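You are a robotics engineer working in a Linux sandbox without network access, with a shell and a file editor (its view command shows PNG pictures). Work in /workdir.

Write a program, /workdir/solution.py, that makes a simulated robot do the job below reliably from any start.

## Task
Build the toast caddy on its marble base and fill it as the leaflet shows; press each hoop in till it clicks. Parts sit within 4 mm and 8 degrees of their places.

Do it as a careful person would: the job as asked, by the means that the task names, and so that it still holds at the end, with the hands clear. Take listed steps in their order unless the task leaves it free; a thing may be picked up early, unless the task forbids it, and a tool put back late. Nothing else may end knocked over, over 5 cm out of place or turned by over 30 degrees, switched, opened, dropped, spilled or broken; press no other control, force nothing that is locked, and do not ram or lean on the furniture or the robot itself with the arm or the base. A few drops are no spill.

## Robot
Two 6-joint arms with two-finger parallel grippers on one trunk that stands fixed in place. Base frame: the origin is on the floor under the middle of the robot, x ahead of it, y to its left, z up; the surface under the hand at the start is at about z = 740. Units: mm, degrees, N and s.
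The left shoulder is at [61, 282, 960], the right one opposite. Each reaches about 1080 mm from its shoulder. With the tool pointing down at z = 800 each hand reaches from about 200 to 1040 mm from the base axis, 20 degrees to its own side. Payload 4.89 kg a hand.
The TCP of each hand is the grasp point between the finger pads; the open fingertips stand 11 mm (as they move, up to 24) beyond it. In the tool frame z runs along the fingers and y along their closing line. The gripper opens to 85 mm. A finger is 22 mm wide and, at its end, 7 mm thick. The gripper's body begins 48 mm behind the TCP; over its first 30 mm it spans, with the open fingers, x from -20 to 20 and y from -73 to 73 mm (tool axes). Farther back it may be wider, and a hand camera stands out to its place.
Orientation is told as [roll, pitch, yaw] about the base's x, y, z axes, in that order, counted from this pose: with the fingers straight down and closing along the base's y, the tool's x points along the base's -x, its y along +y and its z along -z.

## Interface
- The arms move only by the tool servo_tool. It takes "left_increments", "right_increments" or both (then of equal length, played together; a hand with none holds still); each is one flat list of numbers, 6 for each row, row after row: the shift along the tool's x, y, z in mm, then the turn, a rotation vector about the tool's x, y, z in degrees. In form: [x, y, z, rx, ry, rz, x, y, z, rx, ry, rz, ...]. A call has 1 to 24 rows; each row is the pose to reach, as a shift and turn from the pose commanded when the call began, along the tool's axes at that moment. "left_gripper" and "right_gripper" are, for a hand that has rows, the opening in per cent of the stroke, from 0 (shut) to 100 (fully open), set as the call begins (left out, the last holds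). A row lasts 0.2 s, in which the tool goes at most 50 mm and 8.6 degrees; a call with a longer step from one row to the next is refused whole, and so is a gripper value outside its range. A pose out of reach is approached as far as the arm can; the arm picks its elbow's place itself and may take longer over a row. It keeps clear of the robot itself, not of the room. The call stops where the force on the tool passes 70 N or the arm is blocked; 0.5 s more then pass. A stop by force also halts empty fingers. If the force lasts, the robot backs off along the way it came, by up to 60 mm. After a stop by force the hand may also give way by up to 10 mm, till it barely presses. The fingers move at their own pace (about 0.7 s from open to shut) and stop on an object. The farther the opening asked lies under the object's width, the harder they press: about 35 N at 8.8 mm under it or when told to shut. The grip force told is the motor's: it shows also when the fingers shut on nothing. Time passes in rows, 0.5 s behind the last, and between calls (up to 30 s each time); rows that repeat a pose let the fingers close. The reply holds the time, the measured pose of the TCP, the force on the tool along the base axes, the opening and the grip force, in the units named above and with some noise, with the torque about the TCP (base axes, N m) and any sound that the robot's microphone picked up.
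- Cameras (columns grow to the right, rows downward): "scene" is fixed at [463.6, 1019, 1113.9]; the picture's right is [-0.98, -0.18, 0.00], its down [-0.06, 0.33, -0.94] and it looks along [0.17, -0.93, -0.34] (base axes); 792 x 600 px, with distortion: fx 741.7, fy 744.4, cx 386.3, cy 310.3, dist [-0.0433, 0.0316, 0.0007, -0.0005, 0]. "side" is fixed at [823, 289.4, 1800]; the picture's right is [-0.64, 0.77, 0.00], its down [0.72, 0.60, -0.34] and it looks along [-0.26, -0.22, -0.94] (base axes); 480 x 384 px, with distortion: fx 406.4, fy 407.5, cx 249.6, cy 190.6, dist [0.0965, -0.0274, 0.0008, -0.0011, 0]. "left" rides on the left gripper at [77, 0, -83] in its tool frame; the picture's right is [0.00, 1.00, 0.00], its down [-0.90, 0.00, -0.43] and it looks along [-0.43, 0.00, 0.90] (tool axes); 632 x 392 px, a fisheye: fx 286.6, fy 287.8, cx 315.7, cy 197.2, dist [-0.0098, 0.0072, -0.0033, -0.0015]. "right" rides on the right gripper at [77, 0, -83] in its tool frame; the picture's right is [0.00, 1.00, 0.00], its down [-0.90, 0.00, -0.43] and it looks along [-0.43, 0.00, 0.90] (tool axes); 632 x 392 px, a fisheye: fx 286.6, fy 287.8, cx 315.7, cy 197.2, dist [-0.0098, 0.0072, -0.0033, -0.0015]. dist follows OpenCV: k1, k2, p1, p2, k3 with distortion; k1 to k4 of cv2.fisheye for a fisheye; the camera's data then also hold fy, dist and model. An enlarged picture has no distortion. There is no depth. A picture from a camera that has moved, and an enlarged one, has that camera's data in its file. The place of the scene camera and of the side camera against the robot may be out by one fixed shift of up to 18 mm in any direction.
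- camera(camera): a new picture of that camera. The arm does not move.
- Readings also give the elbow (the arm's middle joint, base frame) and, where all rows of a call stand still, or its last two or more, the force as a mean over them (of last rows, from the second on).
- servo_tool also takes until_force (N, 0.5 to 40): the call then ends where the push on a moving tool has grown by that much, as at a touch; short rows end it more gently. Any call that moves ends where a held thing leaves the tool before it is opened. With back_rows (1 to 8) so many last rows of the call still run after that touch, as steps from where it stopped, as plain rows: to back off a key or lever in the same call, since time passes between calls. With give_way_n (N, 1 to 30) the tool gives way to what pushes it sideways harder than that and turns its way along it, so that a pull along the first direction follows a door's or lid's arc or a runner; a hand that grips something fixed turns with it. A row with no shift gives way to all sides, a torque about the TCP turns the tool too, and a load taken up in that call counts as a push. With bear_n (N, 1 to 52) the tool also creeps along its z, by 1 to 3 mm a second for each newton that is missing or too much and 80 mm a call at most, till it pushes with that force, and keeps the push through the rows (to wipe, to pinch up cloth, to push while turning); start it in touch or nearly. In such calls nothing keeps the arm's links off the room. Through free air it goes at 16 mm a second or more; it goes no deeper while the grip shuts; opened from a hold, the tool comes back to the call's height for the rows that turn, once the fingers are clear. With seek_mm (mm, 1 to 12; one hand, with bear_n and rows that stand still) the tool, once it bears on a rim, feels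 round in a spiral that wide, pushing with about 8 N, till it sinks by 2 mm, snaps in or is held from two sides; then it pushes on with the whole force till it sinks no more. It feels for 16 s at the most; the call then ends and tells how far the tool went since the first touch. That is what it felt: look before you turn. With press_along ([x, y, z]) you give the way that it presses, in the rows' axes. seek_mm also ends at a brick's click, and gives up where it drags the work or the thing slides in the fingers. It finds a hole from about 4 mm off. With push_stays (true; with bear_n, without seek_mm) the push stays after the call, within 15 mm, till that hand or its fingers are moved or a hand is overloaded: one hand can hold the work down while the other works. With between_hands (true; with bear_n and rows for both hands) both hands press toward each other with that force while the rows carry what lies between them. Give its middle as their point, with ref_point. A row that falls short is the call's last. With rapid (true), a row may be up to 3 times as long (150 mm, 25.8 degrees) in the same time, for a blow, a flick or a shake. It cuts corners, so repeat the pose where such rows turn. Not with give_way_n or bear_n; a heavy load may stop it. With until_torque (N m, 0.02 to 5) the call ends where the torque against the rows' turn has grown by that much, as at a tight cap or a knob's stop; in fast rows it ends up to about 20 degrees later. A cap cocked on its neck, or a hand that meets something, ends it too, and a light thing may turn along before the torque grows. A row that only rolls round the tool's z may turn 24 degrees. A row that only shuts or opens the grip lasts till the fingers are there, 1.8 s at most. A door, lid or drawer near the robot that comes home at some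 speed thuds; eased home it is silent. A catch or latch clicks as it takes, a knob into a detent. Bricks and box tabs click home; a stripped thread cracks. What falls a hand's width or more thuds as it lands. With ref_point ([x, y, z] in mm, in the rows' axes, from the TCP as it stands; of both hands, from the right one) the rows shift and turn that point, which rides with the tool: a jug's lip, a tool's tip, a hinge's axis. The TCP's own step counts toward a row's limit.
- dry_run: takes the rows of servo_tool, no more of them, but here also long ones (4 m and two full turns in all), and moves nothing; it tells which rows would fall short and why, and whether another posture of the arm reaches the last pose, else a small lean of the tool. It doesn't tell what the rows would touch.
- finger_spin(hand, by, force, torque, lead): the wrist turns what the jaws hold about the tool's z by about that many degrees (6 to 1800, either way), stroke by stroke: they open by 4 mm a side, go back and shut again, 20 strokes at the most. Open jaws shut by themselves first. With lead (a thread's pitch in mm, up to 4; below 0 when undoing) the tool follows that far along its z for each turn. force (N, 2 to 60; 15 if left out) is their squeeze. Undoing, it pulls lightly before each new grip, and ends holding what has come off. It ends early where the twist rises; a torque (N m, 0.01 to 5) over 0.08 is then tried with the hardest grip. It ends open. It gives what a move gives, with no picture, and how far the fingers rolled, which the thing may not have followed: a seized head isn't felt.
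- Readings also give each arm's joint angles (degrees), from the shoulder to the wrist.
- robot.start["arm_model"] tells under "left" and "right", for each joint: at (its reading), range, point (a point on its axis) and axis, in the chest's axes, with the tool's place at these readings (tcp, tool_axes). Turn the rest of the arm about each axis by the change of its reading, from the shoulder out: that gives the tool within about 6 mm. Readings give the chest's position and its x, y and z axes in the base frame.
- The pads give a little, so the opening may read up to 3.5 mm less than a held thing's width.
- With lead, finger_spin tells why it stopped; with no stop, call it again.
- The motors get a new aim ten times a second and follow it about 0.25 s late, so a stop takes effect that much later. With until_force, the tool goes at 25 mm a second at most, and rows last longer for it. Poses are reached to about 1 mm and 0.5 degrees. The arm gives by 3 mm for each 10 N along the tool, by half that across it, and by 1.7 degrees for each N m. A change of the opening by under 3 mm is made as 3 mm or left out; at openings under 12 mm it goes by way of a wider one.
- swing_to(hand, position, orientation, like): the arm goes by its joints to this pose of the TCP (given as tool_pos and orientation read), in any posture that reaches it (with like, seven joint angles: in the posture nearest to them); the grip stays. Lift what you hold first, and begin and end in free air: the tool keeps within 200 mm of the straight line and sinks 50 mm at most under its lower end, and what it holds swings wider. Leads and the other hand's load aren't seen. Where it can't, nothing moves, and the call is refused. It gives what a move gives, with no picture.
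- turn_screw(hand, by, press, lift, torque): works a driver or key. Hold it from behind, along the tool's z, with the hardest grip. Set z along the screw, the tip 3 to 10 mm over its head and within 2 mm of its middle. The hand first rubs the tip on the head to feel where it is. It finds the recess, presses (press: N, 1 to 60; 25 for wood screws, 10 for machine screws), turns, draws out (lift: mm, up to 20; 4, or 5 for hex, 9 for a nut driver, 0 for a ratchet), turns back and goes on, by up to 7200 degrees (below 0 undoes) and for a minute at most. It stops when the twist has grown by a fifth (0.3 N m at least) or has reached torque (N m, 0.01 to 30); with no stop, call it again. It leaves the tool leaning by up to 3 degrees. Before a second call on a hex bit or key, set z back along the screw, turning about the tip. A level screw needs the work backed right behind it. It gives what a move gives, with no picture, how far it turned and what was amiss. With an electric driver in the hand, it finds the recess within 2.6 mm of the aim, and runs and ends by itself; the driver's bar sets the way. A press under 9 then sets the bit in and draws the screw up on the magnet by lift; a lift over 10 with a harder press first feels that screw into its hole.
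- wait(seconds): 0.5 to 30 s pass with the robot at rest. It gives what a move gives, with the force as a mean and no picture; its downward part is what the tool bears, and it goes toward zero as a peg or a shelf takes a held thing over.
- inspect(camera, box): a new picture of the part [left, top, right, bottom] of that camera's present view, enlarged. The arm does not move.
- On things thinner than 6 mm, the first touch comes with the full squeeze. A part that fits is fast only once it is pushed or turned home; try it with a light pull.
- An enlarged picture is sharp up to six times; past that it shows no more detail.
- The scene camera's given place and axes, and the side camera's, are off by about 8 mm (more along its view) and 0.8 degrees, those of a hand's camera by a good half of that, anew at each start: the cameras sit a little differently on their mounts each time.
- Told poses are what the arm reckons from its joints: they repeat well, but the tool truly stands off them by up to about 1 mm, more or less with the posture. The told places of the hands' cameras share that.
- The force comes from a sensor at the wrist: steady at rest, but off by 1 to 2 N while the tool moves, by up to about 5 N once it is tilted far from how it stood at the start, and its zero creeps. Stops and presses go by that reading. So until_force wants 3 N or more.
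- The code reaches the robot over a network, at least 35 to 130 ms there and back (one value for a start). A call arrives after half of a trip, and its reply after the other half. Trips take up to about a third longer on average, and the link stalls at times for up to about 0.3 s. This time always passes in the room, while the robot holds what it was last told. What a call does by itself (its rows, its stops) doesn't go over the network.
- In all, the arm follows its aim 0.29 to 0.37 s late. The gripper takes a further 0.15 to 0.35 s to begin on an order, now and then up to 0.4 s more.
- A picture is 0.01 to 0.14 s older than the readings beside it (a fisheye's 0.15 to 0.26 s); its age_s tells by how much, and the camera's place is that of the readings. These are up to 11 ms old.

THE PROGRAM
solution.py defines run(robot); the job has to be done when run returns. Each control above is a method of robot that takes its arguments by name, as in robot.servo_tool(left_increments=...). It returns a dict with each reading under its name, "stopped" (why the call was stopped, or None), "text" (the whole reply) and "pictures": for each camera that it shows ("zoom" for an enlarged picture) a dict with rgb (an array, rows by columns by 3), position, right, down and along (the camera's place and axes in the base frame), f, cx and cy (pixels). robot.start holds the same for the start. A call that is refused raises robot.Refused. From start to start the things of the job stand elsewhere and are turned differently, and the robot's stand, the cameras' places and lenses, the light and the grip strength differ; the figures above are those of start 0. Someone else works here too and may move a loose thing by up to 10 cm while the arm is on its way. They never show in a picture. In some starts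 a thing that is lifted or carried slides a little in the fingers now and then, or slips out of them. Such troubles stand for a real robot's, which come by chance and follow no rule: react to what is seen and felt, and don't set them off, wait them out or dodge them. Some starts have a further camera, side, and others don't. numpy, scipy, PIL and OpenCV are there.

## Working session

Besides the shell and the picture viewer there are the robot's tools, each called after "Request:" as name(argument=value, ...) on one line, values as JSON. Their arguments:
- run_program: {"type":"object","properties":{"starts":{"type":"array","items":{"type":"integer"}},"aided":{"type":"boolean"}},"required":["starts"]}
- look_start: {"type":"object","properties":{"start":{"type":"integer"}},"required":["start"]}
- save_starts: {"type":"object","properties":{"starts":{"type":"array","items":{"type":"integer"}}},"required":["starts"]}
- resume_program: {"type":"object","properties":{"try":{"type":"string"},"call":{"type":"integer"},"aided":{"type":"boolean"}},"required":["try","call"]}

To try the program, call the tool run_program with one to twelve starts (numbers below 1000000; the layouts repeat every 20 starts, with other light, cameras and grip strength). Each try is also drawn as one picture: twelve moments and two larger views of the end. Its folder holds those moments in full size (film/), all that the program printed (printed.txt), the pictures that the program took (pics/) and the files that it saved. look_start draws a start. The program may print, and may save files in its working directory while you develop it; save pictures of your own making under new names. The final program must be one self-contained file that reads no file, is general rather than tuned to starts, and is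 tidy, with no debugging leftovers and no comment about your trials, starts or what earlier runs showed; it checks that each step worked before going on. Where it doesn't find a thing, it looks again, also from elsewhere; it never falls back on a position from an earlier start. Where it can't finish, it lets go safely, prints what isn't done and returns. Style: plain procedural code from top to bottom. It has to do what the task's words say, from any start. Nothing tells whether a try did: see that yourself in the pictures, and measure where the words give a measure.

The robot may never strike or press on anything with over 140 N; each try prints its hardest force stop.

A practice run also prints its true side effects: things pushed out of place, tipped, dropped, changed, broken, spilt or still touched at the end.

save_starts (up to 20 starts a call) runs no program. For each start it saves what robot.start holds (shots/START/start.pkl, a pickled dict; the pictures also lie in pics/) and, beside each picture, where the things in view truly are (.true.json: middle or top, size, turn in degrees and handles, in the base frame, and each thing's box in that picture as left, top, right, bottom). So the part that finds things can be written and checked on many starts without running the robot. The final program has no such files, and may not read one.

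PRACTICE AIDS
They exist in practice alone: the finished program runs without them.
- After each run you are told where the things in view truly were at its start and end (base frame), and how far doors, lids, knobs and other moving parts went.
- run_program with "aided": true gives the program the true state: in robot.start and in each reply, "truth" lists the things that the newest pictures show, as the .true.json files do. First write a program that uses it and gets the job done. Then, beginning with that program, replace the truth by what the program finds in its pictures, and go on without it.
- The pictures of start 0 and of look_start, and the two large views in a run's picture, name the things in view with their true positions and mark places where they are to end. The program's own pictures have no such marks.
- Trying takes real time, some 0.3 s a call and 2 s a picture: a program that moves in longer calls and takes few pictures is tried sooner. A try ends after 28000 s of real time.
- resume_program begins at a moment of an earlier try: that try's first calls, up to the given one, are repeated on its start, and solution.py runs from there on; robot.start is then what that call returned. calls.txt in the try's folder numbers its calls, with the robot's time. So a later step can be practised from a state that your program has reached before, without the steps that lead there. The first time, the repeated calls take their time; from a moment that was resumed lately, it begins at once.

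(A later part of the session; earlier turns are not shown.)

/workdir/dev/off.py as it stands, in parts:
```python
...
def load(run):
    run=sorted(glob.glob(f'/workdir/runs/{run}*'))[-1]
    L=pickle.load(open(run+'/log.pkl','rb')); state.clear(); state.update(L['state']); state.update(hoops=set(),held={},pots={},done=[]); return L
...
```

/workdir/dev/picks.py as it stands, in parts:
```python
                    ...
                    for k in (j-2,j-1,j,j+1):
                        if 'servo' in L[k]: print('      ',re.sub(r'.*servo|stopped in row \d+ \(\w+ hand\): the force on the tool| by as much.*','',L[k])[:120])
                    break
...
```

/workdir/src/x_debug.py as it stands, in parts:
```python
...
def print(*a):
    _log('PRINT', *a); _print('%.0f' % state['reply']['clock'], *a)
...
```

Request:
run_program(starts=[110,111,112,113,114,115,116,117,118,119], aided=true)

```text
start 110: the program ran to its end; ended at 88 s after 25 calls; force stops 0; side effects: none; picture: runs/029_start110/film.png
truly, at the start (base frame, mm): marble caddy base middle [718.0, 133.0, 751.0], turned -6.0 degrees; red jam pot middle [607.0, 172.0, 762.0], turned -102.0 degrees; blue butter pot middle [866.0, 533.0, 772.0], turned -25.0 degrees; toast triangle middle [725.0, -56.0, 788.0], turned 0.0 degrees; toast triangle middle [725.0, -122.0, 788.0], turned 0.0 degrees; toast triangle middle [725.0, -188.0, 788.0], turned 0.0 degrees; toast triangle middle [725.0, -254.0, 788.0], turned 0.0 degrees; copper hoop middle [667.0, 532.0, 783.0], turned 3.0 degrees; copper hoop middle [670.0, 482.0, 783.0], turned 3.0 degrees; copper hoop middle [673.0, 433.0, 783.0], turned 3.0 degrees; copper hoop middle [676.0, 383.0, 783.0], turned 3.0 degrees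; copper hoop middle [679.0, 333.0, 783.0], turned 3.0 degrees; blue cooling board middle [744.0, -155.0, 759.0], turned -90.0 degrees; napkin middle [726.0, -420.0, 763.0], its own corners [[733.0, -435.0, 741.0], [789.0, -501.0, 745.0], [802.0, -429.0, 771.0], [607.0, -333.0, 743.0]], 23% lying open; black parts board middle [733.0, 436.0, 752.0], turned -87.0 degrees; leaflet middle [998.0, 167.0, 873.0], turned -90.0 degrees
truly, at the end (base frame, mm): marble caddy base middle [718.0, 133.0, 751.0], turned -6.0 degrees; red jam pot middle [607.0, 172.0, 762.0], turned -102.0 degrees; blue butter pot middle [866.0, 533.0, 772.0], turned -25.0 degrees; toast triangle middle [725.0, -56.0, 788.0], turned 0.0 degrees; toast triangle middle [725.0, -122.0, 788.0], turned 0.0 degrees; toast triangle middle [725.0, -188.0, 788.0], turned 0.0 degrees; toast triangle middle [725.0, -254.0, 788.0], turned 0.0 degrees; copper hoop middle [667.0, 532.0, 783.0], turned 3.0 degrees; copper hoop middle [670.0, 482.0, 783.0], turned 3.0 degrees; copper hoop middle [673.0, 433.0, 783.0], turned 3.0 degrees; copper hoop middle [676.0, 383.0, 783.0], turned 3.0 degrees; copper hoop middle [679.0, 333.0, 783.0], turned 3.0 degrees; black parts board middle [733.0, 436.0, 752.0], turned -87.0 degrees; napkin middle [726.0, -420.0, 763.0], its own corners [[733.0, -435.0, 741.0], [789.0, -501.0, 745.0], [802.0, -429.0, 771.0], [607.0, -333.0, 743.0]], 23% lying open
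8 right camera: the arm does not get where it should
18 right camera: the arm does not get where it should
29 right camera: the arm does not get where it should
40 right camera: the arm does not get where it should
50 right camera: the arm does not get where it should
61 right camera: the arm does not get where it should
72 right camera: the arm does not get where it should
82 right camera: the arm does not get where it should
88 Not done: hoop 1, hoop 2, hoop 3, hoop 4, hoop 5, butter pot, jam pot, slice 1, slice 2, slice 3, slice 4

start 111: the program ran to its end; ended at 371 s after 187 calls; force stops 0; side effects: none; picture: runs/029_start111/film.png
truly, at the start (base frame, mm): marble caddy base middle [694.0, 59.0, 751.0], turned 15.0 degrees; red jam pot middle [555.0, 106.0, 762.0], turned -89.0 degrees; blue butter pot middle [775.0, 452.0, 772.0], turned -146.0 degrees; toast triangle middle [657.0, -143.0, 788.0], turned -2.0 degrees; toast triangle middle [654.0, -209.0, 788.0], turned -2.0 degrees; toast triangle middle [651.0, -275.0, 788.0], turned -2.0 degrees; toast triangle middle [649.0, -341.0, 788.0], turned -2.0 degrees; copper hoop middle [625.0, 458.0, 783.0], turned -1.0 degrees; copper hoop middle [624.0, 408.0, 783.0], turned -1.0 degrees; copper hoop middle [623.0, 358.0, 783.0], turned -1.0 degrees; copper hoop middle [621.0, 308.0, 783.0], turned -1.0 degrees; copper hoop middle [620.0, 258.0, 783.0], turned -1.0 degrees; black parts board middle [683.0, 357.0, 752.0], turned -91.0 degrees; blue cooling board middle [672.0, -243.0, 759.0], turned -92.0 degrees; napkin middle [676.0, -520.0, 763.0], its own corners [[683.0, -535.0, 741.0], [739.0, -601.0, 745.0], [752.0, -529.0, 771.0], [557.0, -433.0, 743.0]], 23%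 lying open
truly, at the end (base frame, mm): marble caddy base middle [560.0, 316.0, 763.0], turned 4.0 degrees; red jam pot middle [555.0, 106.0, 762.0], turned -89.0 degrees; blue butter pot middle [793.0, 450.0, 772.0], turned -137.0 degrees; toast triangle middle [657.0, -143.0, 788.0], turned -2.0 degrees; toast triangle middle [654.0, -209.0, 788.0], turned -2.0 degrees; toast triangle middle [651.0, -275.0, 788.0], turned -2.0 degrees; toast triangle middle [649.0, -341.0, 788.0], turned -2.0 degrees; copper hoop middle [645.0, 432.0, 783.0], turned 8.0 degrees; copper hoop middle [652.0, 383.0, 783.0], turned 8.0 degrees; copper hoop middle [659.0, 332.0, 783.0], turned 8.0 degrees; copper hoop middle [665.0, 284.0, 783.0], turned 8.0 degrees; copper hoop middle [550.0, 363.0, 790.0], turned 4.0 degrees; napkin middle [676.0, -520.0, 763.0], its own corners [[683.0, -535.0, 741.0], [739.0, -601.0, 745.0], [752.0, -529.0, 771.0], [557.0, -433.0, 743.0]], 23% lying open; black parts board middle [718.0, 342.0, 752.0], turned -82.0 degrees; blue cooling board middle [672.0, -243.0, 759.0], turned -92.0 degrees
71 hoop 1: the hoop does not go in
156 hoop 1: the marble base is not to be seen
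171 hoop 1: the hoop slipped out of the fingers
223 hoop 1: the hoop does not come free
256 hoop 1: the hoop does not come free
289 hoop 1: the hoop does not come free
328 hoop 1: the hoop slipped out of the fingers
367 hoop 1: the hoop slipped out of the fingers
371 Not done: hoop 1, hoop 2, hoop 3, hoop 4, hoop 5, butter pot, jam pot, slice 1, slice 2, slice 3, slice 4

start 112: the program ran to its end; ended at 450 s after 293 calls; force stops 0; side effects: none; picture: runs/029_start112/film.png
truly, at the start (base frame, mm): marble caddy base middle [569.0, -71.0, 751.0], turned 5.0 degrees; red jam pot middle [631.0, 96.0, 772.0], turned -161.0 degrees; blue butter pot middle [451.0, 26.0, 762.0], turned 129.0 degrees; toast triangle middle [575.0, -256.0, 788.0], turned 0.0 degrees; toast triangle middle [575.0, -322.0, 788.0], turned 0.0 degrees; toast triangle middle [575.0, -388.0, 788.0], turned 0.0 degrees; toast triangle middle [575.0, -454.0, 788.0], turned 0.0 degrees; copper hoop middle [534.0, 335.0, 783.0], turned 0.0 degrees; copper hoop middle [534.0, 285.0, 783.0], turned 0.0 degrees; copper hoop middle [534.0, 235.0, 783.0], turned 0.0 degrees; copper hoop middle [534.0, 185.0, 783.0], turned 0.0 degrees; copper hoop middle [534.0, 135.0, 783.0], turned 0.0 degrees; blue cooling board middle [594.0, -355.0, 759.0], turned -90.0 degrees; napkin middle [576.0, -620.0, 763.0], its own corners [[583.0, -635.0, 741.0], [639.0, -701.0, 745.0], [652.0, -629.0, 771.0], [457.0, -533.0, 743.0]], 23% lying open; black parts board middle [594.0, 235.0, 752.0], turned -90.0 degrees; leaflet middle [858.0, -46.0, 873.0], turned -92.0 degrees
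truly, at the end (base frame, mm): marble caddy base middle [569.0, -71.0, 751.0], turned 5.0 degrees; red jam pot middle [577.0, -154.0, 768.0], turned -65.0 degrees; blue butter pot middle [562.0, 12.0, 768.0], turned 46.0 degrees; toast triangle middle [565.0, -35.0, 800.0], turned 7.0 degrees; toast triangle middle [568.0, -59.0, 800.0], turned 6.0 degrees; toast triangle middle [569.0, -83.0, 800.0], turned 6.0 degrees; toast triangle middle [572.0, -106.0, 800.0], turned 6.0 degrees; copper hoop middle [574.0, -119.0, 779.0], turned 5.0 degrees; copper hoop middle [571.0, -95.0, 779.0], turned 5.0 degrees; copper hoop middle [569.0, -71.0, 779.0], turned 5.0 degrees; copper hoop middle [567.0, -47.0, 779.0], turned 5.0 degrees; copper hoop middle [565.0, -23.0, 779.0], turned 6.0 degrees; napkin middle [576.0, -620.0, 763.0], its own corners [[583.0, -635.0, 741.0], [639.0, -701.0, 745.0], [652.0, -629.0, 771.0], [457.0, -533.0, 743.0]], 23% lying open; blue cooling board middle [594.0, -355.0, 759.0], turned -90.0 degrees; black parts board middle [594.0, 235.0, 752.0], turned -90.0 degrees
450 The caddy is built and filled.

start 113: the program ran to its end; ended at 473 s after 315 calls; force stops 0; side effects: none; picture: runs/029_start113/film.png
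truly, at the start (base frame, mm): marble caddy base middle [697.0, 94.0, 751.0], turned -34.0 degrees; red jam pot middle [853.0, 375.0, 768.0], turned -51.0 degrees; blue butter pot middle [769.0, 391.0, 772.0], turned 87.0 degrees; toast triangle middle [653.0, -103.0, 788.0], turned -1.0 degrees; toast triangle middle [652.0, -169.0, 788.0], turned -1.0 degrees; toast triangle middle [651.0, -235.0, 788.0], turned -1.0 degrees; toast triangle middle [651.0, -301.0, 788.0], turned -1.0 degrees; copper hoop middle [626.0, 485.0, 783.0], turned 0.0 degrees; copper hoop middle [627.0, 435.0, 783.0], turned 0.0 degrees; copper hoop middle [627.0, 385.0, 783.0], turned 0.0 degrees; copper hoop middle [627.0, 335.0, 783.0], turned 0.0 degrees; copper hoop middle [627.0, 285.0, 783.0], turned 0.0 degrees; blue cooling board middle [671.0, -202.0, 759.0], turned -91.0 degrees; napkin middle [676.0, -470.0, 763.0], its own corners [[683.0, -485.0, 741.0], [739.0, -551.0, 745.0], [752.0, -479.0, 771.0], [557.0, -383.0, 743.0]], 23% lying open; black parts board middle [687.0, 385.0, 752.0], turned -90.0 degrees; leaflet middle [964.0, 113.0, 873.0], turned -91.0 degrees
truly, at the end (base frame, mm): marble caddy base middle [697.0, 94.0, 751.0], turned -34.0 degrees; red jam pot middle [650.0, 25.0, 768.0], turned 16.0 degrees; blue butter pot middle [744.0, 164.0, 768.0], turned -34.0 degrees; toast triangle middle [718.0, 125.0, 800.0], turned -33.0 degrees; toast triangle middle [704.0, 105.0, 800.0], turned -33.0 degrees; toast triangle middle [690.0, 85.0, 800.0], turned -33.0 degrees; toast triangle middle [677.0, 65.0, 800.0], turned -33.0 degrees; copper hoop middle [670.0, 54.0, 779.0], turned -34.0 degrees; copper hoop middle [683.0, 74.0, 779.0], turned -34.0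 degrees; copper hoop middle [696.0, 94.0, 779.0], turned -34.0 degrees; copper hoop middle [710.0, 114.0, 779.0], turned -34.0 degrees; copper hoop middle [723.0, 134.0, 779.0], turned -34.0 degrees; napkin middle [676.0, -470.0, 763.0], its own corners [[683.0, -485.0, 741.0], [739.0, -551.0, 745.0], [752.0, -479.0, 771.0], [557.0, -383.0, 743.0]], 23% lying open; black parts board middle [687.0, 385.0, 752.0], turned -90.0 degrees
473 The caddy is built and filled.

start 114: the program ran to its end; ended at 653 s after 387 calls; force stops 0; side effects: none; picture: runs/029_start114/film.png
truly, at the start (base frame, mm): marble caddy base middle [744.0, 38.0, 751.0], turned 4.0 degrees; red jam pot middle [795.0, 456.0, 772.0], turned -157.0 degrees; blue butter pot middle [805.0, 240.0, 772.0], turned -145.0 degrees; toast triangle middle [725.0, -156.0, 788.0], turned 0.0 degrees; toast triangle middle [725.0, -222.0, 788.0], turned 0.0 degrees; toast triangle middle [725.0, -288.0, 788.0], turned 0.0 degrees; toast triangle middle [725.0, -354.0, 788.0], turned 0.0 degrees; copper hoop middle [678.0, 429.0, 783.0], turned 0.0 degrees; copper hoop middle [678.0, 379.0, 783.0], turned 0.0 degrees; copper hoop middle [678.0, 329.0, 783.0], turned 0.0 degrees; copper hoop middle [678.0, 279.0, 783.0], turned 0.0 degrees; copper hoop middle [677.0, 229.0, 783.0], turned 0.0 degrees; blue cooling board middle [744.0, -255.0, 759.0], turned -90.0 degrees; black parts board middle [738.0, 329.0, 752.0], turned -90.0 degrees
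truly, at the end (base frame, mm): marble caddy base middle [744.0, 37.0, 751.0], turned 4.0 degrees; red jam pot middle [750.0, -46.0, 768.0], turned -63.0 degrees; blue butter pot middle [737.0, 120.0, 768.0], turned 129.0 degrees; toast triangle middle [740.0, 74.0, 800.0], turned 5.0 degrees; toast triangle middle [741.0, 50.0, 800.0], turned 5.0 degrees; toast triangle middle [743.0, 26.0, 800.0], turned 5.0 degrees; toast triangle middle [745.0, 3.0, 800.0], turned 5.0 degrees; copper hoop middle [747.0, -10.0, 779.0], turned 4.0 degrees; copper hoop middle [745.0, 14.0, 779.0], turned 4.0 degrees; copper hoop middle [744.0, 37.0, 779.0], turned 4.0 degrees; copper hoop middle [740.0, 85.0, 779.0], turned 5.0 degrees; copper hoop middle [742.0, 61.0, 779.0], turned 5.0 degrees; napkin middle [726.0, -520.0, 763.0], its own corners [[733.0, -535.0, 741.0], [789.0, -601.0, 745.0], [802.0, -529.0, 771.0], [607.0, -433.0, 743.0]], 23% lying open; black parts board middle [738.0, 329.0, 752.0], turned -90.0 degrees
653 The caddy is built and filled.

start 115: the program ran to its end; ended at 485 s after 310 calls; force stops 0; side effects: none; picture: runs/029_start115/film.png
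truly, at the start (base frame, mm): marble caddy base middle [704.0, 95.0, 751.0], turned -6.0 degrees; red jam pot middle [567.0, 354.0, 768.0], turned 168.0 degrees; blue butter pot middle [851.0, 145.0, 762.0], turned -79.0 degrees; toast triangle middle [725.0, -106.0, 788.0], turned 0.0 degrees; toast triangle middle [725.0, -172.0, 788.0], turned 0.0 degrees; toast triangle middle [725.0, -238.0, 788.0], turned 0.0 degrees; toast triangle middle [725.0, -304.0, 788.0], turned 0.0 degrees; copper hoop middle [665.0, 488.0, 783.0], turned 3.0 degrees; copper hoop middle [668.0, 439.0, 783.0], turned 3.0 degrees; copper hoop middle [671.0, 389.0, 783.0], turned 3.0 degrees; copper hoop middle [674.0, 339.0, 783.0], turned 3.0 degrees; copper hoop middle [677.0, 289.0, 783.0], turned 4.0 degrees; black parts board middle [731.0, 392.0, 752.0], turned -87.0 degrees; blue cooling board middle [744.0, -205.0, 759.0], turned -90.0 degrees
truly, at the end (base frame, mm): marble caddy base middle [704.0, 95.0, 751.0], turned -7.0 degrees; red jam pot middle [694.0, 12.0, 768.0], turned -107.0 degrees; blue butter pot middle [713.0, 178.0, 768.0], turned -173.0 degrees; toast triangle middle [708.0, 132.0, 800.0], turned -6.0 degrees; toast triangle middle [706.0, 107.0, 800.0], turned -6.0 degrees; toast triangle middle [703.0, 84.0, 800.0], turned -6.0 degrees; toast triangle middle [700.0, 60.0, 800.0], turned -6.0 degrees; copper hoop middle [699.0, 47.0, 779.0], turned -7.0 degrees; copper hoop middle [701.0, 71.0, 779.0], turned -7.0 degrees; copper hoop middle [704.0, 95.0, 779.0], turned -7.0 degrees; copper hoop middle [707.0, 119.0, 779.0], turned -7.0 degrees; copper hoop middle [710.0, 142.0, 779.0], turned -7.0 degrees; napkin middle [726.0, -470.0, 763.0],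 its own corners [[733.0, -485.0, 741.0], [789.0, -551.0, 745.0], [802.0, -479.0, 771.0], [607.0, -383.0, 743.0]], 23% lying open; black parts board middle [731.0, 392.0, 752.0], turned -87.0 degrees
484 The caddy is built and filled.

start 116: the program ran to its end; ended at 511 s after 326 calls; force stops 0; side effects: none; picture: runs/029_start116/film.png
truly, at the start (base frame, mm): marble caddy base middle [648.0, 95.0, 751.0], turned 4.0 degrees; red jam pot middle [665.0, 581.0, 767.0], turned 67.0 degrees; blue butter pot middle [744.0, 506.0, 772.0], turned 43.0 degrees; toast triangle middle [650.0, -90.0, 788.0], turned 1.0 degrees; toast triangle middle [652.0, -156.0, 788.0], turned 1.0 degrees; toast triangle middle [653.0, -222.0, 788.0], turned 1.0 degrees; toast triangle middle [654.0, -288.0, 788.0], turned 1.0 degrees; copper hoop middle [629.0, 514.0, 783.0], turned -1.0 degrees; copper hoop middle [627.0, 464.0, 783.0], turned -1.0 degrees; copper hoop middle [626.0, 414.0, 783.0], turned -1.0 degrees; copper hoop middle [625.0, 364.0, 783.0], turned -1.0 degrees; copper hoop middle [624.0, 314.0, 783.0], turned -1.0 degrees; black parts board middle [686.0, 413.0, 752.0], turned -91.0 degrees; blue cooling board middle [671.0, -189.0, 759.0], turned -89.0 degrees
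truly, at the end (base frame, mm): marble caddy base middle [647.0, 95.0, 751.0], turned 4.0 degrees; red jam pot middle [653.0, 12.0, 768.0], turned 112.0 degrees; blue butter pot middle [641.0, 178.0, 768.0], turned -41.0 degrees; toast triangle middle [644.0, 132.0, 800.0], turned 5.0 degrees; toast triangle middle [645.0, 108.0, 800.0], turned 5.0 degrees; toast triangle middle [646.0, 83.0, 800.0], turned 5.0 degrees; toast triangle middle [648.0, 61.0, 800.0], turned 5.0 degrees; copper hoop middle [650.0, 47.0, 779.0], turned 3.0 degrees; copper hoop middle [648.0, 71.0, 779.0], turned 4.0 degrees; copper hoop middle [647.0, 95.0, 779.0], turned 4.0 degrees; copper hoop middle [645.0, 119.0, 779.0], turned 4.0 degrees; copper hoop middle [644.0, 143.0, 779.0], turned 4.0 degrees; napkin middle [676.0, -470.0, 763.0], its own corners [[683.0, -485.0, 741.0], [739.0, -551.0, 745.0], [752.0, -479.0, 771.0], [557.0, -383.0, 743.0]], 23% lying open; black parts board middle [686.0, 413.0, 752.0], turned -91.0 degrees
315 jam pot: the pot is not where it was
511 The caddy is built and filled.

start 117: the program ran to its end; ended at 471 s after 306 calls; force stops 0; side effects: none; picture: runs/029_start117/film.png
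truly, at the start (base frame, mm): marble caddy base middle [615.0, 51.0, 751.0], turned -2.0 degrees; red jam pot middle [729.0, 424.0, 772.0], turned 32.0 degrees; blue butter pot middle [715.0, 149.0, 762.0], turned 5.0 degrees; toast triangle middle [605.0, -153.0, 788.0], turned 1.0 degrees; toast triangle middle [607.0, -219.0, 788.0], turned 1.0 degrees; toast triangle middle [608.0, -285.0, 788.0], turned 1.0 degrees; toast triangle middle [610.0, -351.0, 788.0], turned 1.0 degrees; copper hoop middle [584.0, 435.0, 783.0], turned 0.0 degrees; copper hoop middle [584.0, 385.0, 783.0], turned 0.0 degrees; copper hoop middle [584.0, 335.0, 783.0], turned 0.0 degrees; copper hoop middle [584.0, 285.0, 783.0], turned 0.0 degrees; copper hoop middle [584.0, 235.0, 783.0], turned 0.0 degrees; black parts board middle [644.0, 335.0, 752.0], turned -90.0 degrees; blue cooling board middle [626.0, -252.0, 759.0], turned -89.0 degrees; napkin middle [627.0, -520.0, 763.0], its own corners [[633.0, -535.0, 741.0], [690.0, -601.0, 745.0], [702.0, -529.0, 771.0], [507.0, -433.0, 743.0]], 23% lying open; leaflet middle [909.0, 15.0, 873.0], turned -91.0 degrees
truly, at the end (base frame, mm): marble caddy base middle [615.0, 52.0, 751.0], turned -2.0 degrees; red jam pot middle [613.0, -31.0, 768.0], turned 123.0 degrees; blue butter pot middle [618.0, 135.0, 768.0], turned -118.0 degrees; toast triangle middle [616.0, 90.0, 800.0], turned -2.0 degrees; toast triangle middle [616.0, 66.0, 800.0], turned -2.0 degrees; toast triangle middle [614.0, 42.0, 800.0], turned -1.0 degrees; toast triangle middle [613.0, 17.0, 800.0], turned -1.0 degrees; copper hoop middle [614.0, 4.0, 779.0], turned -2.0 degrees; copper hoop middle [614.0, 28.0, 779.0], turned -2.0 degrees; copper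 hoop middle [615.0, 52.0, 779.0], turned -2.0 degrees; copper hoop middle [616.0, 76.0, 779.0], turned -2.0 degrees; copper hoop middle [617.0, 100.0, 779.0], turned -2.0 degrees; napkin middle [627.0, -520.0, 763.0], its own corners [[633.0, -535.0, 741.0], [690.0, -601.0, 745.0], [702.0, -529.0, 771.0], [507.0, -433.0, 743.0]], 23% lying open; black parts board middle [644.0, 335.0, 752.0], turned -90.0 degrees; blue cooling board middle [626.0, -252.0, 759.0], turned -89.0 degrees
471 The caddy is built and filled.

start 118: the program ran to its end; ended at 473 s after 300 calls; force stops 0; side effects: none; picture: runs/029_start118/film.png
truly, at the start (base frame, mm): marble caddy base middle [625.0, 76.0, 751.0], turned -3.0 degrees; red jam pot middle [650.0, 543.0, 767.0], turned -86.0 degrees; blue butter pot middle [736.0, 150.0, 762.0], turned -88.0 degrees; toast triangle middle [625.0, -106.0, 788.0], turned 0.0 degrees; toast triangle middle [625.0, -172.0, 788.0], turned 0.0 degrees; toast triangle middle [625.0, -238.0, 788.0], turned 0.0 degrees; toast triangle middle [625.0, -304.0, 788.0], turned 0.0 degrees; copper hoop middle [576.0, 476.0, 783.0], turned -2.0 degrees; copper hoop middle [574.0, 426.0, 783.0], turned -2.0 degrees; copper hoop middle [573.0, 376.0, 783.0], turned -2.0 degrees; copper hoop middle [572.0, 326.0, 783.0], turned -2.0 degrees; copper hoop middle [570.0, 276.0, 783.0], turned -2.0 degrees; black parts board middle [633.0, 374.0, 752.0], turned -92.0 degrees; blue cooling board middle [644.0, -205.0, 759.0], turned -90.0 degrees; leaflet middle [915.0, 65.0, 873.0], turned -89.0 degrees
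truly, at the end (base frame, mm): marble caddy base middle [625.0, 76.0, 751.0], turned -3.0 degrees; red jam pot middle [622.0, -7.0, 768.0], turned 4.0 degrees; blue butter pot middle [629.0, 159.0, 768.0], turned 180.0 degrees; toast triangle middle [626.0, 113.0, 800.0], turned -2.0 degrees; toast triangle middle [625.0, 89.0, 800.0], turned -2.0 degrees; toast triangle middle [624.0, 65.0, 800.0], turned -2.0 degrees; toast triangle middle [623.0, 40.0, 800.0], turned -2.0 degrees; copper hoop middle [623.0, 28.0, 779.0], turned -3.0 degrees; copper hoop middle [624.0, 52.0, 779.0], turned -3.0 degrees; copper hoop middle [625.0, 76.0, 779.0], turned -3.0 degrees; copper hoop middle [626.0, 100.0, 779.0], turned -3.0 degrees; copper hoop middle [627.0, 124.0, 779.0], turned -3.0 degrees; napkin middle [626.0, -470.0, 763.0], its own corners [[633.0, -485.0, 741.0], [689.0, -551.0, 745.0], [702.0, -479.0, 771.0], [507.0, -383.0, 743.0]], 23% lying open; black parts board middle [633.0, 374.0, 752.0], turned -92.0 degrees; blue cooling board middle [644.0, -205.0, 759.0], turned -90.0 degrees
473 The caddy is built and filled.

start 119: the program ran to its end; ended at 476 s after 301 calls; force stops 0; side effects: none; picture: runs/029_start119/film.png
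truly, at the start (base frame, mm): marble caddy base middle [573.0, -63.0, 751.0], turned 9.0 degrees; red jam pot middle [685.0, -159.0, 762.0], turned 77.0 degrees; blue butter pot middle [716.0, 261.0, 772.0], turned 38.0 degrees; toast triangle middle [575.0, -256.0, 788.0], turned 0.0 degrees; toast triangle middle [575.0, -322.0, 788.0], turned 0.0 degrees; toast triangle middle [575.0, -388.0, 788.0], turned 0.0 degrees; toast triangle middle [575.0, -454.0, 788.0], turned 0.0 degrees; copper hoop middle [526.0, 328.0, 783.0], turned 1.0 degrees; copper hoop middle [527.0, 278.0, 783.0], turned 1.0 degrees; copper hoop middle [528.0, 228.0, 783.0], turned 1.0 degrees; copper hoop middle [529.0, 178.0, 783.0], turned 1.0 degrees; copper hoop middle [531.0, 128.0, 783.0], turned 1.0 degrees; blue cooling board middle [594.0, -355.0, 759.0], turned -90.0 degrees; leaflet middle [862.0, -48.0, 873.0], turned -88.0 degrees; black parts board middle [588.0, 229.0, 752.0], turned -89.0 degrees; napkin middle [576.0, -620.0, 763.0], its own corners [[583.0, -635.0, 741.0], [639.0, -701.0, 745.0], [652.0, -629.0, 771.0], [457.0, -533.0, 743.0]], 23% lying open
truly, at the end (base frame, mm): marble caddy base middle [573.0, -63.0, 751.0], turned 9.0 degrees; red jam pot middle [586.0, -146.0, 768.0], turned 177.0 degrees; blue butter pot middle [559.0, 19.0, 768.0], turned -39.0 degrees; toast triangle middle [567.0, -27.0, 800.0], turned 10.0 degrees; toast triangle middle [571.0, -51.0, 800.0], turned 10.0 degrees; toast triangle middle [575.0, -75.0, 800.0], turned 10.0 degrees; toast triangle middle [578.0, -98.0, 800.0], turned 10.0 degrees; copper hoop middle [581.0, -111.0, 779.0], turned 9.0 degrees; copper hoop middle [577.0, -87.0, 779.0], turned 9.0 degrees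; copper hoop middle [573.0, -63.0, 779.0], turned 9.0 degrees; copper hoop middle [569.0, -40.0, 779.0], turned 9.0 degrees; copper hoop middle [565.0, -16.0, 779.0], turned 9.0 degrees; napkin middle [576.0, -620.0, 763.0], its own corners [[583.0, -635.0, 741.0], [639.0, -701.0, 745.0], [652.0, -629.0, 771.0], [457.0, -533.0, 743.0]], 23% lying open; blue cooling board middle [594.0, -355.0, 759.0], turned -90.0 degrees; black parts board middle [588.0, 229.0, 752.0], turned -89.0 degrees
476 The caddy is built and filled.
```

```bash
cd /workdir; head -12 runs/029_start110/log.txt | cut -c1-420; echo; awk '$1>40 && $1<175' runs/029_start111/log.txt | grep -v hoops_in_stand | sed -E 's/stopped in row/STOP/; s/the force on the tool changed by as much as was asked.*/touch/' | cut -c1-215 | head -90
```

```text
   0.0 #0 > calibrate_camera ['right']
   0.0 #0 > find_base ['right']
   4.9 #1   servo left 9 {} [479.7, 499.6, 1040.2] [0.0, -0.1, 0.0] F [0.4, -1.5, -0.2] w 85.3 0.0   
   7.9 #2   servo right 12 {'right_gripper': 100.0} [713.1, 116.6, 939.4] [0.2, 14.5, -3.7] F [0.3, 0.7, 0.0] w 85.3 0.0   clock: 7.9 left_tool_pos: [479.6, 499.5, 1040.2] left_orientation: [0.0, 0.0, 0.0] left_wrist_force: [-0.3, -1.0, 0.4] left_wrist_torque: [0.14, -0.03, 0.0] left_width: 85.3 left_gripper_force: 0.0 left_joint angles: [-29.0, -10.1, 0.0, 114.3, 104.3, 90.0, -29.0] left_elbow: [-2.3, 377.9, 1377.8]
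   7.9 #2 PRINT right camera: the arm does not get where it should
   7.9 #2 > recover []
   9.2 #3   servo right 6 {} [713.8, 115.4, 946.3] [0.4, 14.2, -3.7] F [0.2, 0.8, -0.4] w 85.3 0.0   clock: 9.2 left_tool_pos: [479.7, 499.6, 1040.1] left_orientation: [0.0, 0.0, 0.0] left_wrist_force: [-0.2, -0.9, 0.3] left_wrist_torque: [0.12, -0.01, 0.0] left_width: 85.3 left_gripper_force: 0.0 left_joint angles: [-29.0, -10.1, 0.0, 114.3, 104.2, 90.0, -29.0] left_elbow: [-2.3, 377.9, 1377.8] ri
  13.8 #4   servo right 19 {} [478.1, -499.8, 1041.1] [0.0, 0.3, 0.0] F [-0.2, -0.1, 0.0] w 85.3 0.1   
  13.8 #4 > calibrate_camera ['right']
  13.8 #4 > find_base ['right']
  18.5 #5   servo right 20 {'right_gripper': 100.0} [713.8, 114.8, 939.4] [0.1, 14.7, -4.2] F [-0.1, 0.7, -0.4] w 85.3 0.1   clock: 18.5 left_tool_pos: [479.6, 499.6, 1040.1] left_orientation: [0.0, 0.0, 0.0] left_wrist_force: [-0.8, -0.5, 0.1] left_wrist_torque: [0.04, -0.07, -0.01] left_width: 85.3 left_gripper_force: 0.1 left_joint angles: [-29.0, -10.1, 0.0, 114.3, 104.2, 90.0, -29.0] left_elbow: [-2.3, 377.9, 13
  18.5 #5 PRINT right camera: the arm does not get where it should

  42.8 #21   servo left 7 {'left_gripper': 100.0} [562.6, 331.9, 957.2] [0.2, -4.6, 30.2] F [0.6, -0.1, -0.6] w 85.1 0.1   
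  42.8 #23 GRIP 5 left [620.0, 259.7, 750.0] [0.1, -0.1, -1.1] tool [619.9 259.6 825.5] yaw/tilt [-1.  0. -0. -0.] open 32.0 clear 20.8 cpu 0.0
  42.8 #23 > pick ['hoop 1', 'left', 32.0]
  45.3 #24   servo left 7 {'left_gripper': 37.6} [619.7, 259.1, 890.6] [0.2, -0.1, -1.2] F [-0.9, 0.0, -0.4] w 32.0 0.1   
  49.2 #25   servo left 16 {'until_force': 5.0} [620.0, 259.3, 825.4] [0.2, -0.2, -1.2] F [-0.1, -0.1, 0.9] w 32.0 0.0   
  49.2 #26 FIT16 pick hoop_outline [12] sup 0.96 [619.8, 259.1, 750.0] [0.0, -0.1, -1.2] delta [-0.2, -0.6, -0.0] [-0.0, -0.0, -0.1] ERR [-0.3, 1.1, 0.2] true yaw -1.0 tilt 0
  50.9 #27   servo left 1 {'left_gripper': 0.0} [619.9, 259.3, 825.4] [0.2, -0.2, -1.2] F [-0.3, 0.4, 0.8] w 4.9 25.3   
  53.5 #28   servo left 9 {'until_force': 10} [619.9, 259.9, 857.4] [0.2, -0.2, -1.2] F [-0.1, -0.1, -1.5] w 4.9 25.5   
  53.5 #28 > put_in ['left', 'hoop 1']
  55.3 #29   servo left 5 {} [619.7, 259.8, 924.0] [0.2, -0.2, -1.2] F [-0.6, -0.2, -1.2] w 4.9 25.5   
  57.4 #30   servo left 7 {} [682.7, 107.3, 924.1] [-0.1, 0.2, 15.0] F [-0.4, 0.0, -0.6] w 4.9 25.4   
  57.4 #31 FIT17 refit_base base_outline [13] sup 0.95 [695.2, 60.7, 762.1] [0.0, -0.0, 15.2] delta [0.4, 0.3, -0.0] [0.0, -0.0, 0.0] ERR [1.2, 1.7, 0.1] true yaw 15.0 tilt 0
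  61.3 #32   servo right 15 {'right_gripper': 100.0} [644.5, -50.1, 933.6] [0.3, -32.3, 76.9] F [0.4, -0.6, -1.1] w 85.1 0.1   
  61.3 #32 > line_up ['left', 'hoop 1']
  65.7 #33   servo left 18 {'until_force': 5.0} [683.1, 107.1, 844.0] [-0.1, 0.2, 15.0] F [-0.2, 0.1, 0.5] w 4.9 25.5   
  65.7 #34 FIT18 refit_base base_outline [14] sup 0.96 [694.9, 60.2, 762.1] [0.0, -0.0, 15.2] delta [-0.4, -0.5, -0.0] [0.0, -0.0, -0.0] ERR [0.9, 1.2, 0.1] true yaw 15.0 tilt 0
  65.7 #35 FIT19 registered base_outline [15] sup 0.95 [694.9, 59.2, 762.3] [-0.1, -0.1, 15.0] delta [-0.2, -1.0, 0.2] [-0.1, -0.1, -0.1] ERR [1.0, 0.2, 0.3] true yaw 15.0 tilt 0
  65.7 #35 FIT20 fit_or_widen hoop_outline [14, 15] sup 0.76 [682.9, 106.9, 768.7] [0.1, 0.4, 15.5] delta [0.5, 0.4, 0.2] [0.4, 0.1, 0.5] ERR [0.1, 0.9, -0.1] true yaw 15.0 tilt 1
  67.4 #36   servo left 3 {} [682.1, 107.4, 844.0] [-0.3, -0.2, 15.0] F [-0.2, -0.6, 0.1] w 4.9 25.2   
  69.2 #37   servo left 8 {'until_force': 5.0} [682.4, 106.6, 828.1] [-0.4, -0.3, 15.0] F [-0.2, -2.5, -0.3] w 4.9 25.3 STOP 6 (left hand): touch
  70.6 #38   servo left 4 {'until_force': 12} [682.4, 106.6, 828.0] [-0.4, -0.3, 15.0] F [0.0, -1.2, 0.6] w 4.9 25.4 STOP 4 (left hand): touch
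  70.6 #38 PRINT hoop 1: the hoop does not go in
  70.6 #38 > recover []
  72.6 #39   servo right 6 {} [636.4, -86.3, 992.9] [0.3, -32.3, 76.9] F [1.3, -0.8, -1.8] w 85.1 0.0   
  76.1 #40   servo right 14 {} [479.8, -500.1, 1039.5] [0.0, -0.1, 0.0] F [-0.1, 0.7, -0.1] w 85.1 0.1   
  78.1 #41   servo left 6 {} [682.7, 107.6, 923.3] [-0.3, -0.2, 15.0] F [-0.4, 0.2, -12.3] w 4.9 25.9   
  78.1 #41 > install ['hoop 1']
  78.1 #41 > put_in ['left', 'hoop 1']
  79.5 #42   servo left 3 {} [682.2, 106.1, 923.2] [-0.3, -0.2, 15.0] F [0.0, -0.3, -11.5] w 4.9 25.6   
  79.5 #43 FIT21 refit_base base_outline [16] sup 0.07 [693.9, 59.3, 762.1] [0.0, -0.0, 15.3] delta [-1.2, -0.6, 0.0] [0.0, 0.0, 0.1] ERR [10.9, -43.7, -75.9] true yaw 15.0 tilt 37
  79.5 #43 > find_base ['right']
  83.2 #44   servo left 14 {} [479.8, 500.7, 1038.5] [-0.1, -0.2, 0.2] F [0.3, -0.1, -11.8] w 4.9 25.4   
  87.5 #45   servo right 18 {'right_gripper': 100.0} [697.0, 63.6, 941.6] [0.2, 15.7, 15.4] F [-0.9, 1.6, 0.1] w 85.1 0.1   
  87.5 #46 FIT22 find_base base_outline [17] sup 0.03 [688.1, 77.1, 762.7] [0.0, -0.0, 15.4] delta [-2.2, 18.1, 0.7] [0.0, -0.0, 0.2] ERR [208.1, -422.9, -190.3] true yaw 0.0 tilt 39
  90.8 #47   servo right 12 {'right_gripper': 100.0} [499.4, -218.9, 1051.8] [0.0, -0.1, -0.1] F [0.4, 1.3, -0.4] w 85.1 0.2   
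  96.6 #49   servo right 15 {'right_gripper': 100.0} [697.9, -667.4, 942.7] [0.2, 15.9, 88.0] F [1.0, 1.4, 0.7] w 85.1 0.0   
  96.6 #50 FIT23 find_base base_outline [19] sup 0.16 [693.8, -663.4, 761.9] [0.0, -0.0, 90.2] delta [6.3, 8.4, -0.2] [0.0, -0.0, 2.2] ERR [213.8, -1163.4, -191.1] true yaw 0.0 tilt 39
  98.1 #51   servo right 3 {'right_gripper': 100.0} [721.7, -664.0, 942.6] [0.2, 15.9, 87.9] F [-0.8, 1.8, -0.1] w 85.1 0.1   
  98.1 #52 FIT24 find_base base_outline [20] sup 0.16 [716.0, -660.9, 762.3] [0.0, -0.1, 90.1] delta [6.8, 8.3, 0.3] [0.0, -0.1, 2.1] ERR [235.9, -1160.9, -190.7] true yaw 0.0 tilt 39
 102.0 #53   servo right 15 {'right_gripper': 100.0} [429.4, -400.6, 1049.1] [0.0, -0.2, 0.3] F [0.2, -0.7, 0.1] w 85.1 0.1   
 107.9 #55   servo right 15 {'right_gripper': 100.0} [648.5, -488.7, 942.5] [-0.1, 15.5, -88.2] F [0.6, 0.1, -0.8] w 85.1 0.1   
 107.9 #56 FIT25 find_base base_outline [22] sup 0.30 [640.6, -481.5, 759.8] [0.3, 0.0, -80.6] delta [-2.7, -5.3, -2.3] [0.3, 0.0, 7.4] ERR [160.6, -981.5, -193.2] true yaw 0.0 tilt 39
 111.7 #57   servo right 14 {'right_gripper': 100.0} [498.6, -572.7, 942.1] [0.1, 15.5, 3.1] F [-0.2, 0.6, 0.0] w 85.1 0.1   
 115.2 #58   servo right 14 {} [359.2, -653.3, 942.8] [0.0, 15.6, 88.2] F [-0.6, 1.8, 0.1] w 85.1 0.1   
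 115.2 #59 FIT26 find_base base_outline [23] sup 0.15 [346.2, -653.7, 762.1] [-0.0, -0.1, 90.1] delta [1.8, 15.9, 0.0] [-0.0, -0.1, 2.1] ERR [-133.8, -1152.6, -190.9] true yaw 0.0 tilt 39
 118.7 #60   servo right 13 {'right_gripper': 100.0} [501.5, -565.3, 941.3] [0.1, 15.8, 2.6] F [-1.0, 0.5, -0.8] w 85.1 0.1   
 122.2 #61   servo right 13 {} [631.3, -484.3, 942.9] [-0.2, 15.6, -75.7] F [0.3, -0.3, -0.9] w 85.1 0.1   
 122.2 #62 FIT27 find_base base_outline [24] sup 0.27 [631.1, -482.5, 759.6] [-0.0, -0.1, -80.7] delta [1.2, 2.9, -2.4] [-0.0, -0.1, -4.7] ERR [151.1, -981.5, -193.4] true yaw 0.0 tilt 39
 126.1 #63   servo right 15 {'right_gripper': 100.0} [431.6, -19.0, 1049.1] [0.0, -0.2, -0.2] F [-0.1, -0.4, -0.1] w 85.1 0.1   
 133.0 #65   servo right 19 {'right_gripper': 100.0} [502.7, -651.4, 942.1] [0.0, 15.6, 87.6] F [-0.3, 1.9, 1.2] w 85.1 0.1   
 133.0 #66 FIT28 find_base base_outline [26] sup 0.17 [512.2, -652.3, 760.7] [0.0, -0.0, 90.1] delta [2.0, -6.1, -1.4] [0.0, -0.0, 2.1] ERR [32.2, -1151.3, -192.3] true yaw 0.0 tilt 38
 134.5 #67   servo right 3 {'right_gripper': 100.0} [487.4, -650.1, 942.7] [-0.1, 15.6, 87.6] F [0.3, 1.7, -0.1] w 85.1 0.1   
 134.5 #68 FIT29 find_base base_outline [27] sup 0.15 [490.2, -651.1, 762.8] [0.0, -0.0, 90.1] delta [2.9, -0.1, 0.7] [0.0, -0.0, 2.1] ERR [10.2, -1150.1, -190.2] true yaw 0.0 tilt 38
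 136.0 #69   servo right 3 {'right_gripper': 100.0} [518.7, -649.7, 941.9] [0.0, 15.6, 88.1] F [0.1, 1.2, 0.2] w 85.1 0.0   
 136.0 #70 FIT30 find_base base_outline [28] sup 0.19 [527.1, -650.8, 763.8] [-0.0, -0.0, 90.2] delta [3.4, -4.9, 1.8] [-0.0, -0.0, 2.2] ERR [47.1, -1149.7, -189.2] true yaw 0.0 tilt 38
 139.9 #71   servo right 15 {'right_gripper': 100.0} [621.2, -330.4, 1049.3] [-0.2, 0.0, -0.2] F [0.0, 0.1, -0.1] w 85.1 0.0   
 145.3 #73   servo right 12 {'right_gripper': 100.0} [644.8, -515.3, 942.3] [0.1, 15.7, 64.0] F [-0.2, 1.7, 0.3] w 85.1 0.0   
 145.3 #74 FIT31 find_base base_outline [30] sup 0.24 [645.0, -522.2, 762.9] [0.0, 0.1, 62.9] delta [-2.4, -0.0, 0.9] [0.0, 0.1, -1.1] ERR [165.0, -1021.2, -190.1] true yaw 0.0 tilt 38
 147.4 #75   servo right 6 {'right_gripper': 100.0} [647.7, -480.0, 942.6] [0.0, 15.8, 87.8] F [-0.1, 1.0, -0.1] w 85.1 0.0   
 147.4 #76 FIT32 find_base base_outline [31] sup 0.24 [656.1, -488.8, 759.7] [0.1, -0.0, 89.2] delta [-4.6, -6.3, -2.4] [0.1, -0.0, 1.2] ERR [176.1, -987.8, -193.3] true yaw 0.0 tilt 38
 151.3 #77   servo right 15 {'right_gripper': 100.0} [617.9, -61.0, 1051.0] [0.2, 0.2, 0.2] F [0.3, 0.1, -0.1] w 85.1 0.0   
 156.2 #79   servo right 9 {'right_gripper': 100.0} [519.8, 180.3, 1049.8] [0.3, 0.2, 0.3] F [-0.2, 0.5, 0.0] w 85.1 0.1   
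 156.2 #80 PRINT hoop 1: the marble base is not to be seen
 156.2 #80 > recover []
 156.2 #80 > install ['hoop 1']
 156.2 #80 > put_in ['left', 'hoop 1']
 163.1 #81   servo right 20 {} [479.1, -500.3, 1041.2] [0.0, -0.1, -0.2] F [-0.3, 0.7, 0.4] w 85.1 0.0   
 166.6 #82   servo left 14 {} [681.3, 106.1, 922.6] [-0.3, -0.2, 14.5] F [-0.7, 0.5, -11.0] w 4.9 25.9   
 166.6 #83 FIT33 refit_base base_outline [34] sup 0.06 [696.8, 60.7, 762.1] [0.0, -0.0, 15.3] delta [2.0, 0.0, 0.0] [-0.0, -0.0, 0.2] ERR [15.8, -44.3, -74.9] true yaw 15.0 tilt 39
 166.6 #83 > find_base ['right']
 170.3 #84   servo left 14 {} [479.2, 499.4, 1041.3] [0.1, 0.1, 0.0] F [0.3, -1.0, -11.5] w 4.9 25.7   
 171.4 #85   servo right 18 {'right_gripper': 100.0} [493.6, -463.7, 1034.6] [-0.4, 1.0, 0.9] F [-0.4, 1.0, 0.5] w 85.1 0.1 STOP 2 (left hand): the held thing left the tool; the commanded pose is now the measured on
 171.4 #85 PRINT hoop 1: the hoop slipped out of the fingers
 171.4 #85 > recover []
 172.9 #86   servo left 1 {'left_gripper': 18.2} [479.6, 499.6, 1041.2] [0.1, 0.0, 0.0] F [-0.2, 0.2, 0.4] w 16.0 0.0   
 172.9 #86 > install ['hoop 1']
```

View /workdir/runs/029_start111/film.png

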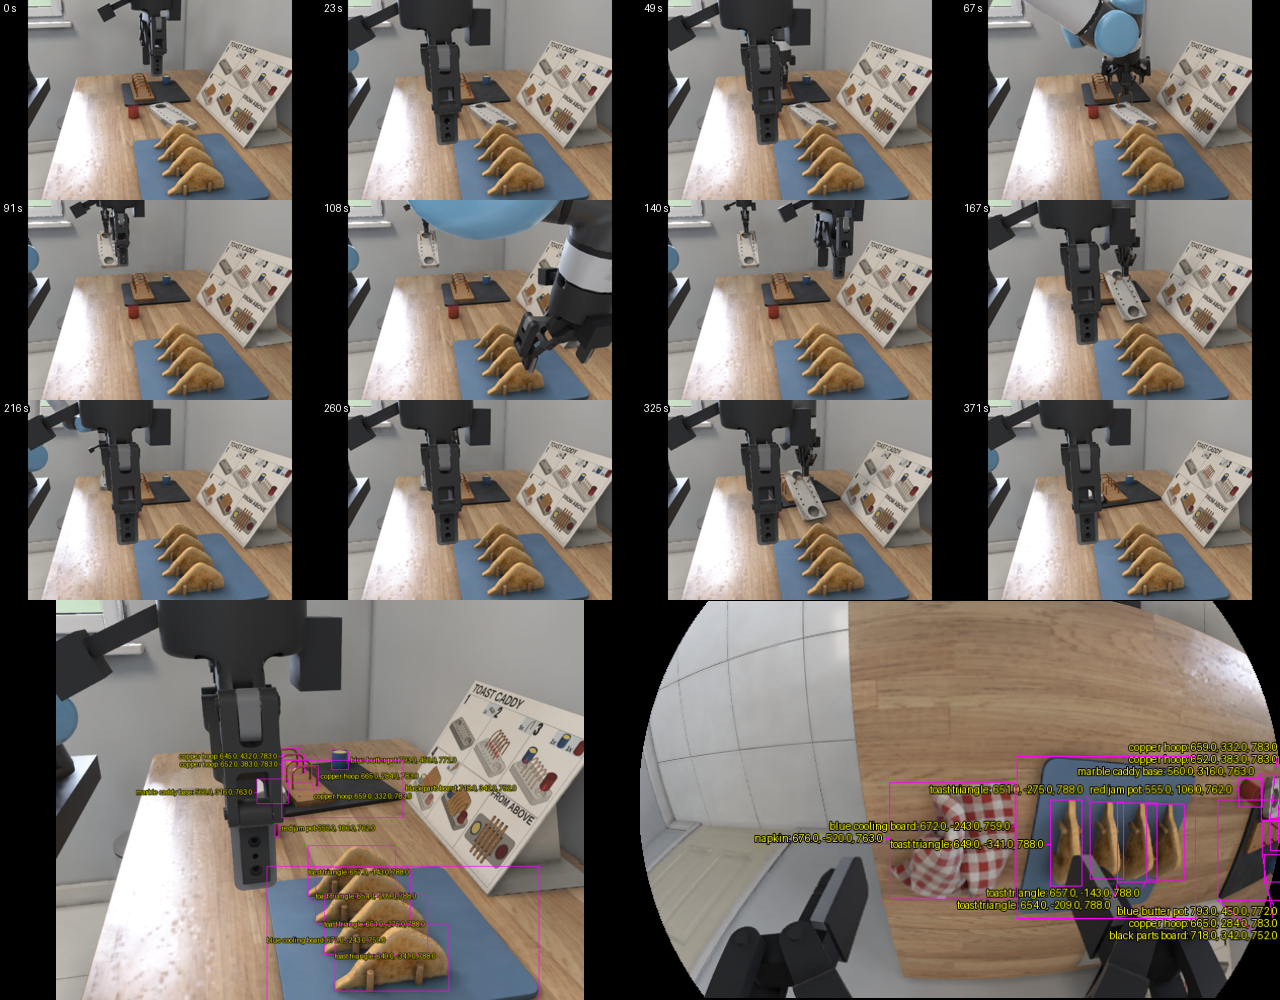

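```bash
cd /workdir && grep -E " #3[678] " runs/029_start111/log.txt | cut -c1-420; python3 - <<'E'
import pickle
L=pickle.load(open('/workdir/runs/029_start111/log.pkl','rb'))
for v in L['views'][14:17]:
    print(v['id'],v['clock'],v['tool'][0],[(t['name'][:6],t['centre'],t.get('tilt')) for t in v['truth'] if 'marble' in t['name'] or ('hoop' in t['name'] and t['centre'][1]<200)])
E
grep -E "hoops_in_stand hoop|> install|> examine_hoop|GRIP" runs/029_start114/log.txt | awk '/install/{print $1,$4,$5,$6} /examine_hoop/{n++; print "   examine",$1} /GRIP/{print "   grip",$1,$4} /hoops_in_stand/{printf "%s ", $8}' | head -50; python3 dev/margins.py 029 | sed 's/np.float64//g' | head -10
```

```text
  67.4 #36   servo left 3 {} [682.1, 107.4, 844.0] [-0.3, -0.2, 15.0] F [-0.2, -0.6, 0.1] w 4.9 25.2   
  69.2 #37   servo left 8 {'until_force': 5.0} [682.4, 106.6, 828.1] [-0.4, -0.3, 15.0] F [-0.2, -2.5, -0.3] w 4.9 25.3 stopped in row 6 (left hand): the force on the tool changed by as much as was asked; the commanded pose now li snap 
  70.6 #38   servo left 4 {'until_force': 12} [682.4, 106.6, 828.0] [-0.4, -0.3, 15.0] F [0.0, -1.2, 0.6] w 4.9 25.4 stopped in row 4 (left hand): the force on the tool changed by as much as was asked; the commanded pose now li  
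  70.6 #38 PRINT hoop 1: the hoop does not go in
  70.6 #38 > recover []
14 65.7 [683.1 107.1 844. ] [('marble', [694.0, 59.0, 751.0], 0), ('copper', [683.0, 106.0, 802.0], 1)]
15 65.7 [644.5 -50.2 933.6] [('marble', [694.0, 59.0, 751.0], 0), ('copper', [683.0, 106.0, 802.0], 1)]
16 79.5 [682.2 106.1 923.2] [('marble', [683.0, 103.0, 827.0], 37), ('copper', [677.0, 123.0, 879.0], 37)]
70.1 install ['hoop 1']
0.95 0.76 0.90 0.94 1.00    examine 122.0
   examine 134.2
   examine 150.9
   examine 167.3
   examine 183.5
   grip 199.8 5
239.2 install ['hoop 2']
0.91 0.11 0.87 0.94 1.00    grip 242.0 4
274.0 install ['hoop 3']
0.10 0.11 0.93 0.94 1.00    grip 276.8 3
309.8 install ['hoop 4']
0.09 0.09 0.08 0.94 1.00    grip 312.9 2
348.9 install ['hoop 5']
0.08 0.09 0.12 0.09 1.00    grip 352.2 1
388.2 install ['butter pot']
   grip 406.6 1
444.6 install ['jam pot']
   grip 466.7 1
503.9 install ['slice 1']
   grip 514.1 1
544.5 install ['slice 2']
   grip 547.7 1
575.0 install ['slice 3']
   grip 578.3 1
608.0 install ['slice 4']
   grip 611.1 1
029_start110 snaps 0 thuds 0 maxF 2 slides [] 25 END real 67 s cpu 2 s
029_start111 snaps 1 thuds 1 maxF 12 slides []  END real 442 s cpu 29 s
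029_start112 snaps 5 thuds 0 maxF 16 slides []  END real 520 s cpu 10 s
029_start113 snaps 5 thuds 0 maxF 13 slides []  END real 543 s cpu 11 s
029_start114 snaps 5 thuds 0 maxF 15 slides []  END real 699 s cpu 33 s
029_start115 snaps 5 thuds 0 maxF 12 slides [('hoop', (4.1), (4.1))]  END real 548 s cpu 11 s
029_start116 snaps 5 thuds 0 maxF 13 slides []  END real 569 s cpu 11 s
029_start117 snaps 5 thuds 0 maxF 11 slides []  END real 532 s cpu 10 s
029_start118 snaps 5 thuds 0 maxF 13 slides [('hoop', (6.0), (5.9))]  END real 539 s cpu 11 s
029_start119 snaps 5 thuds 0 maxF 13 slides []  END real 539 s cpu 11 s
```

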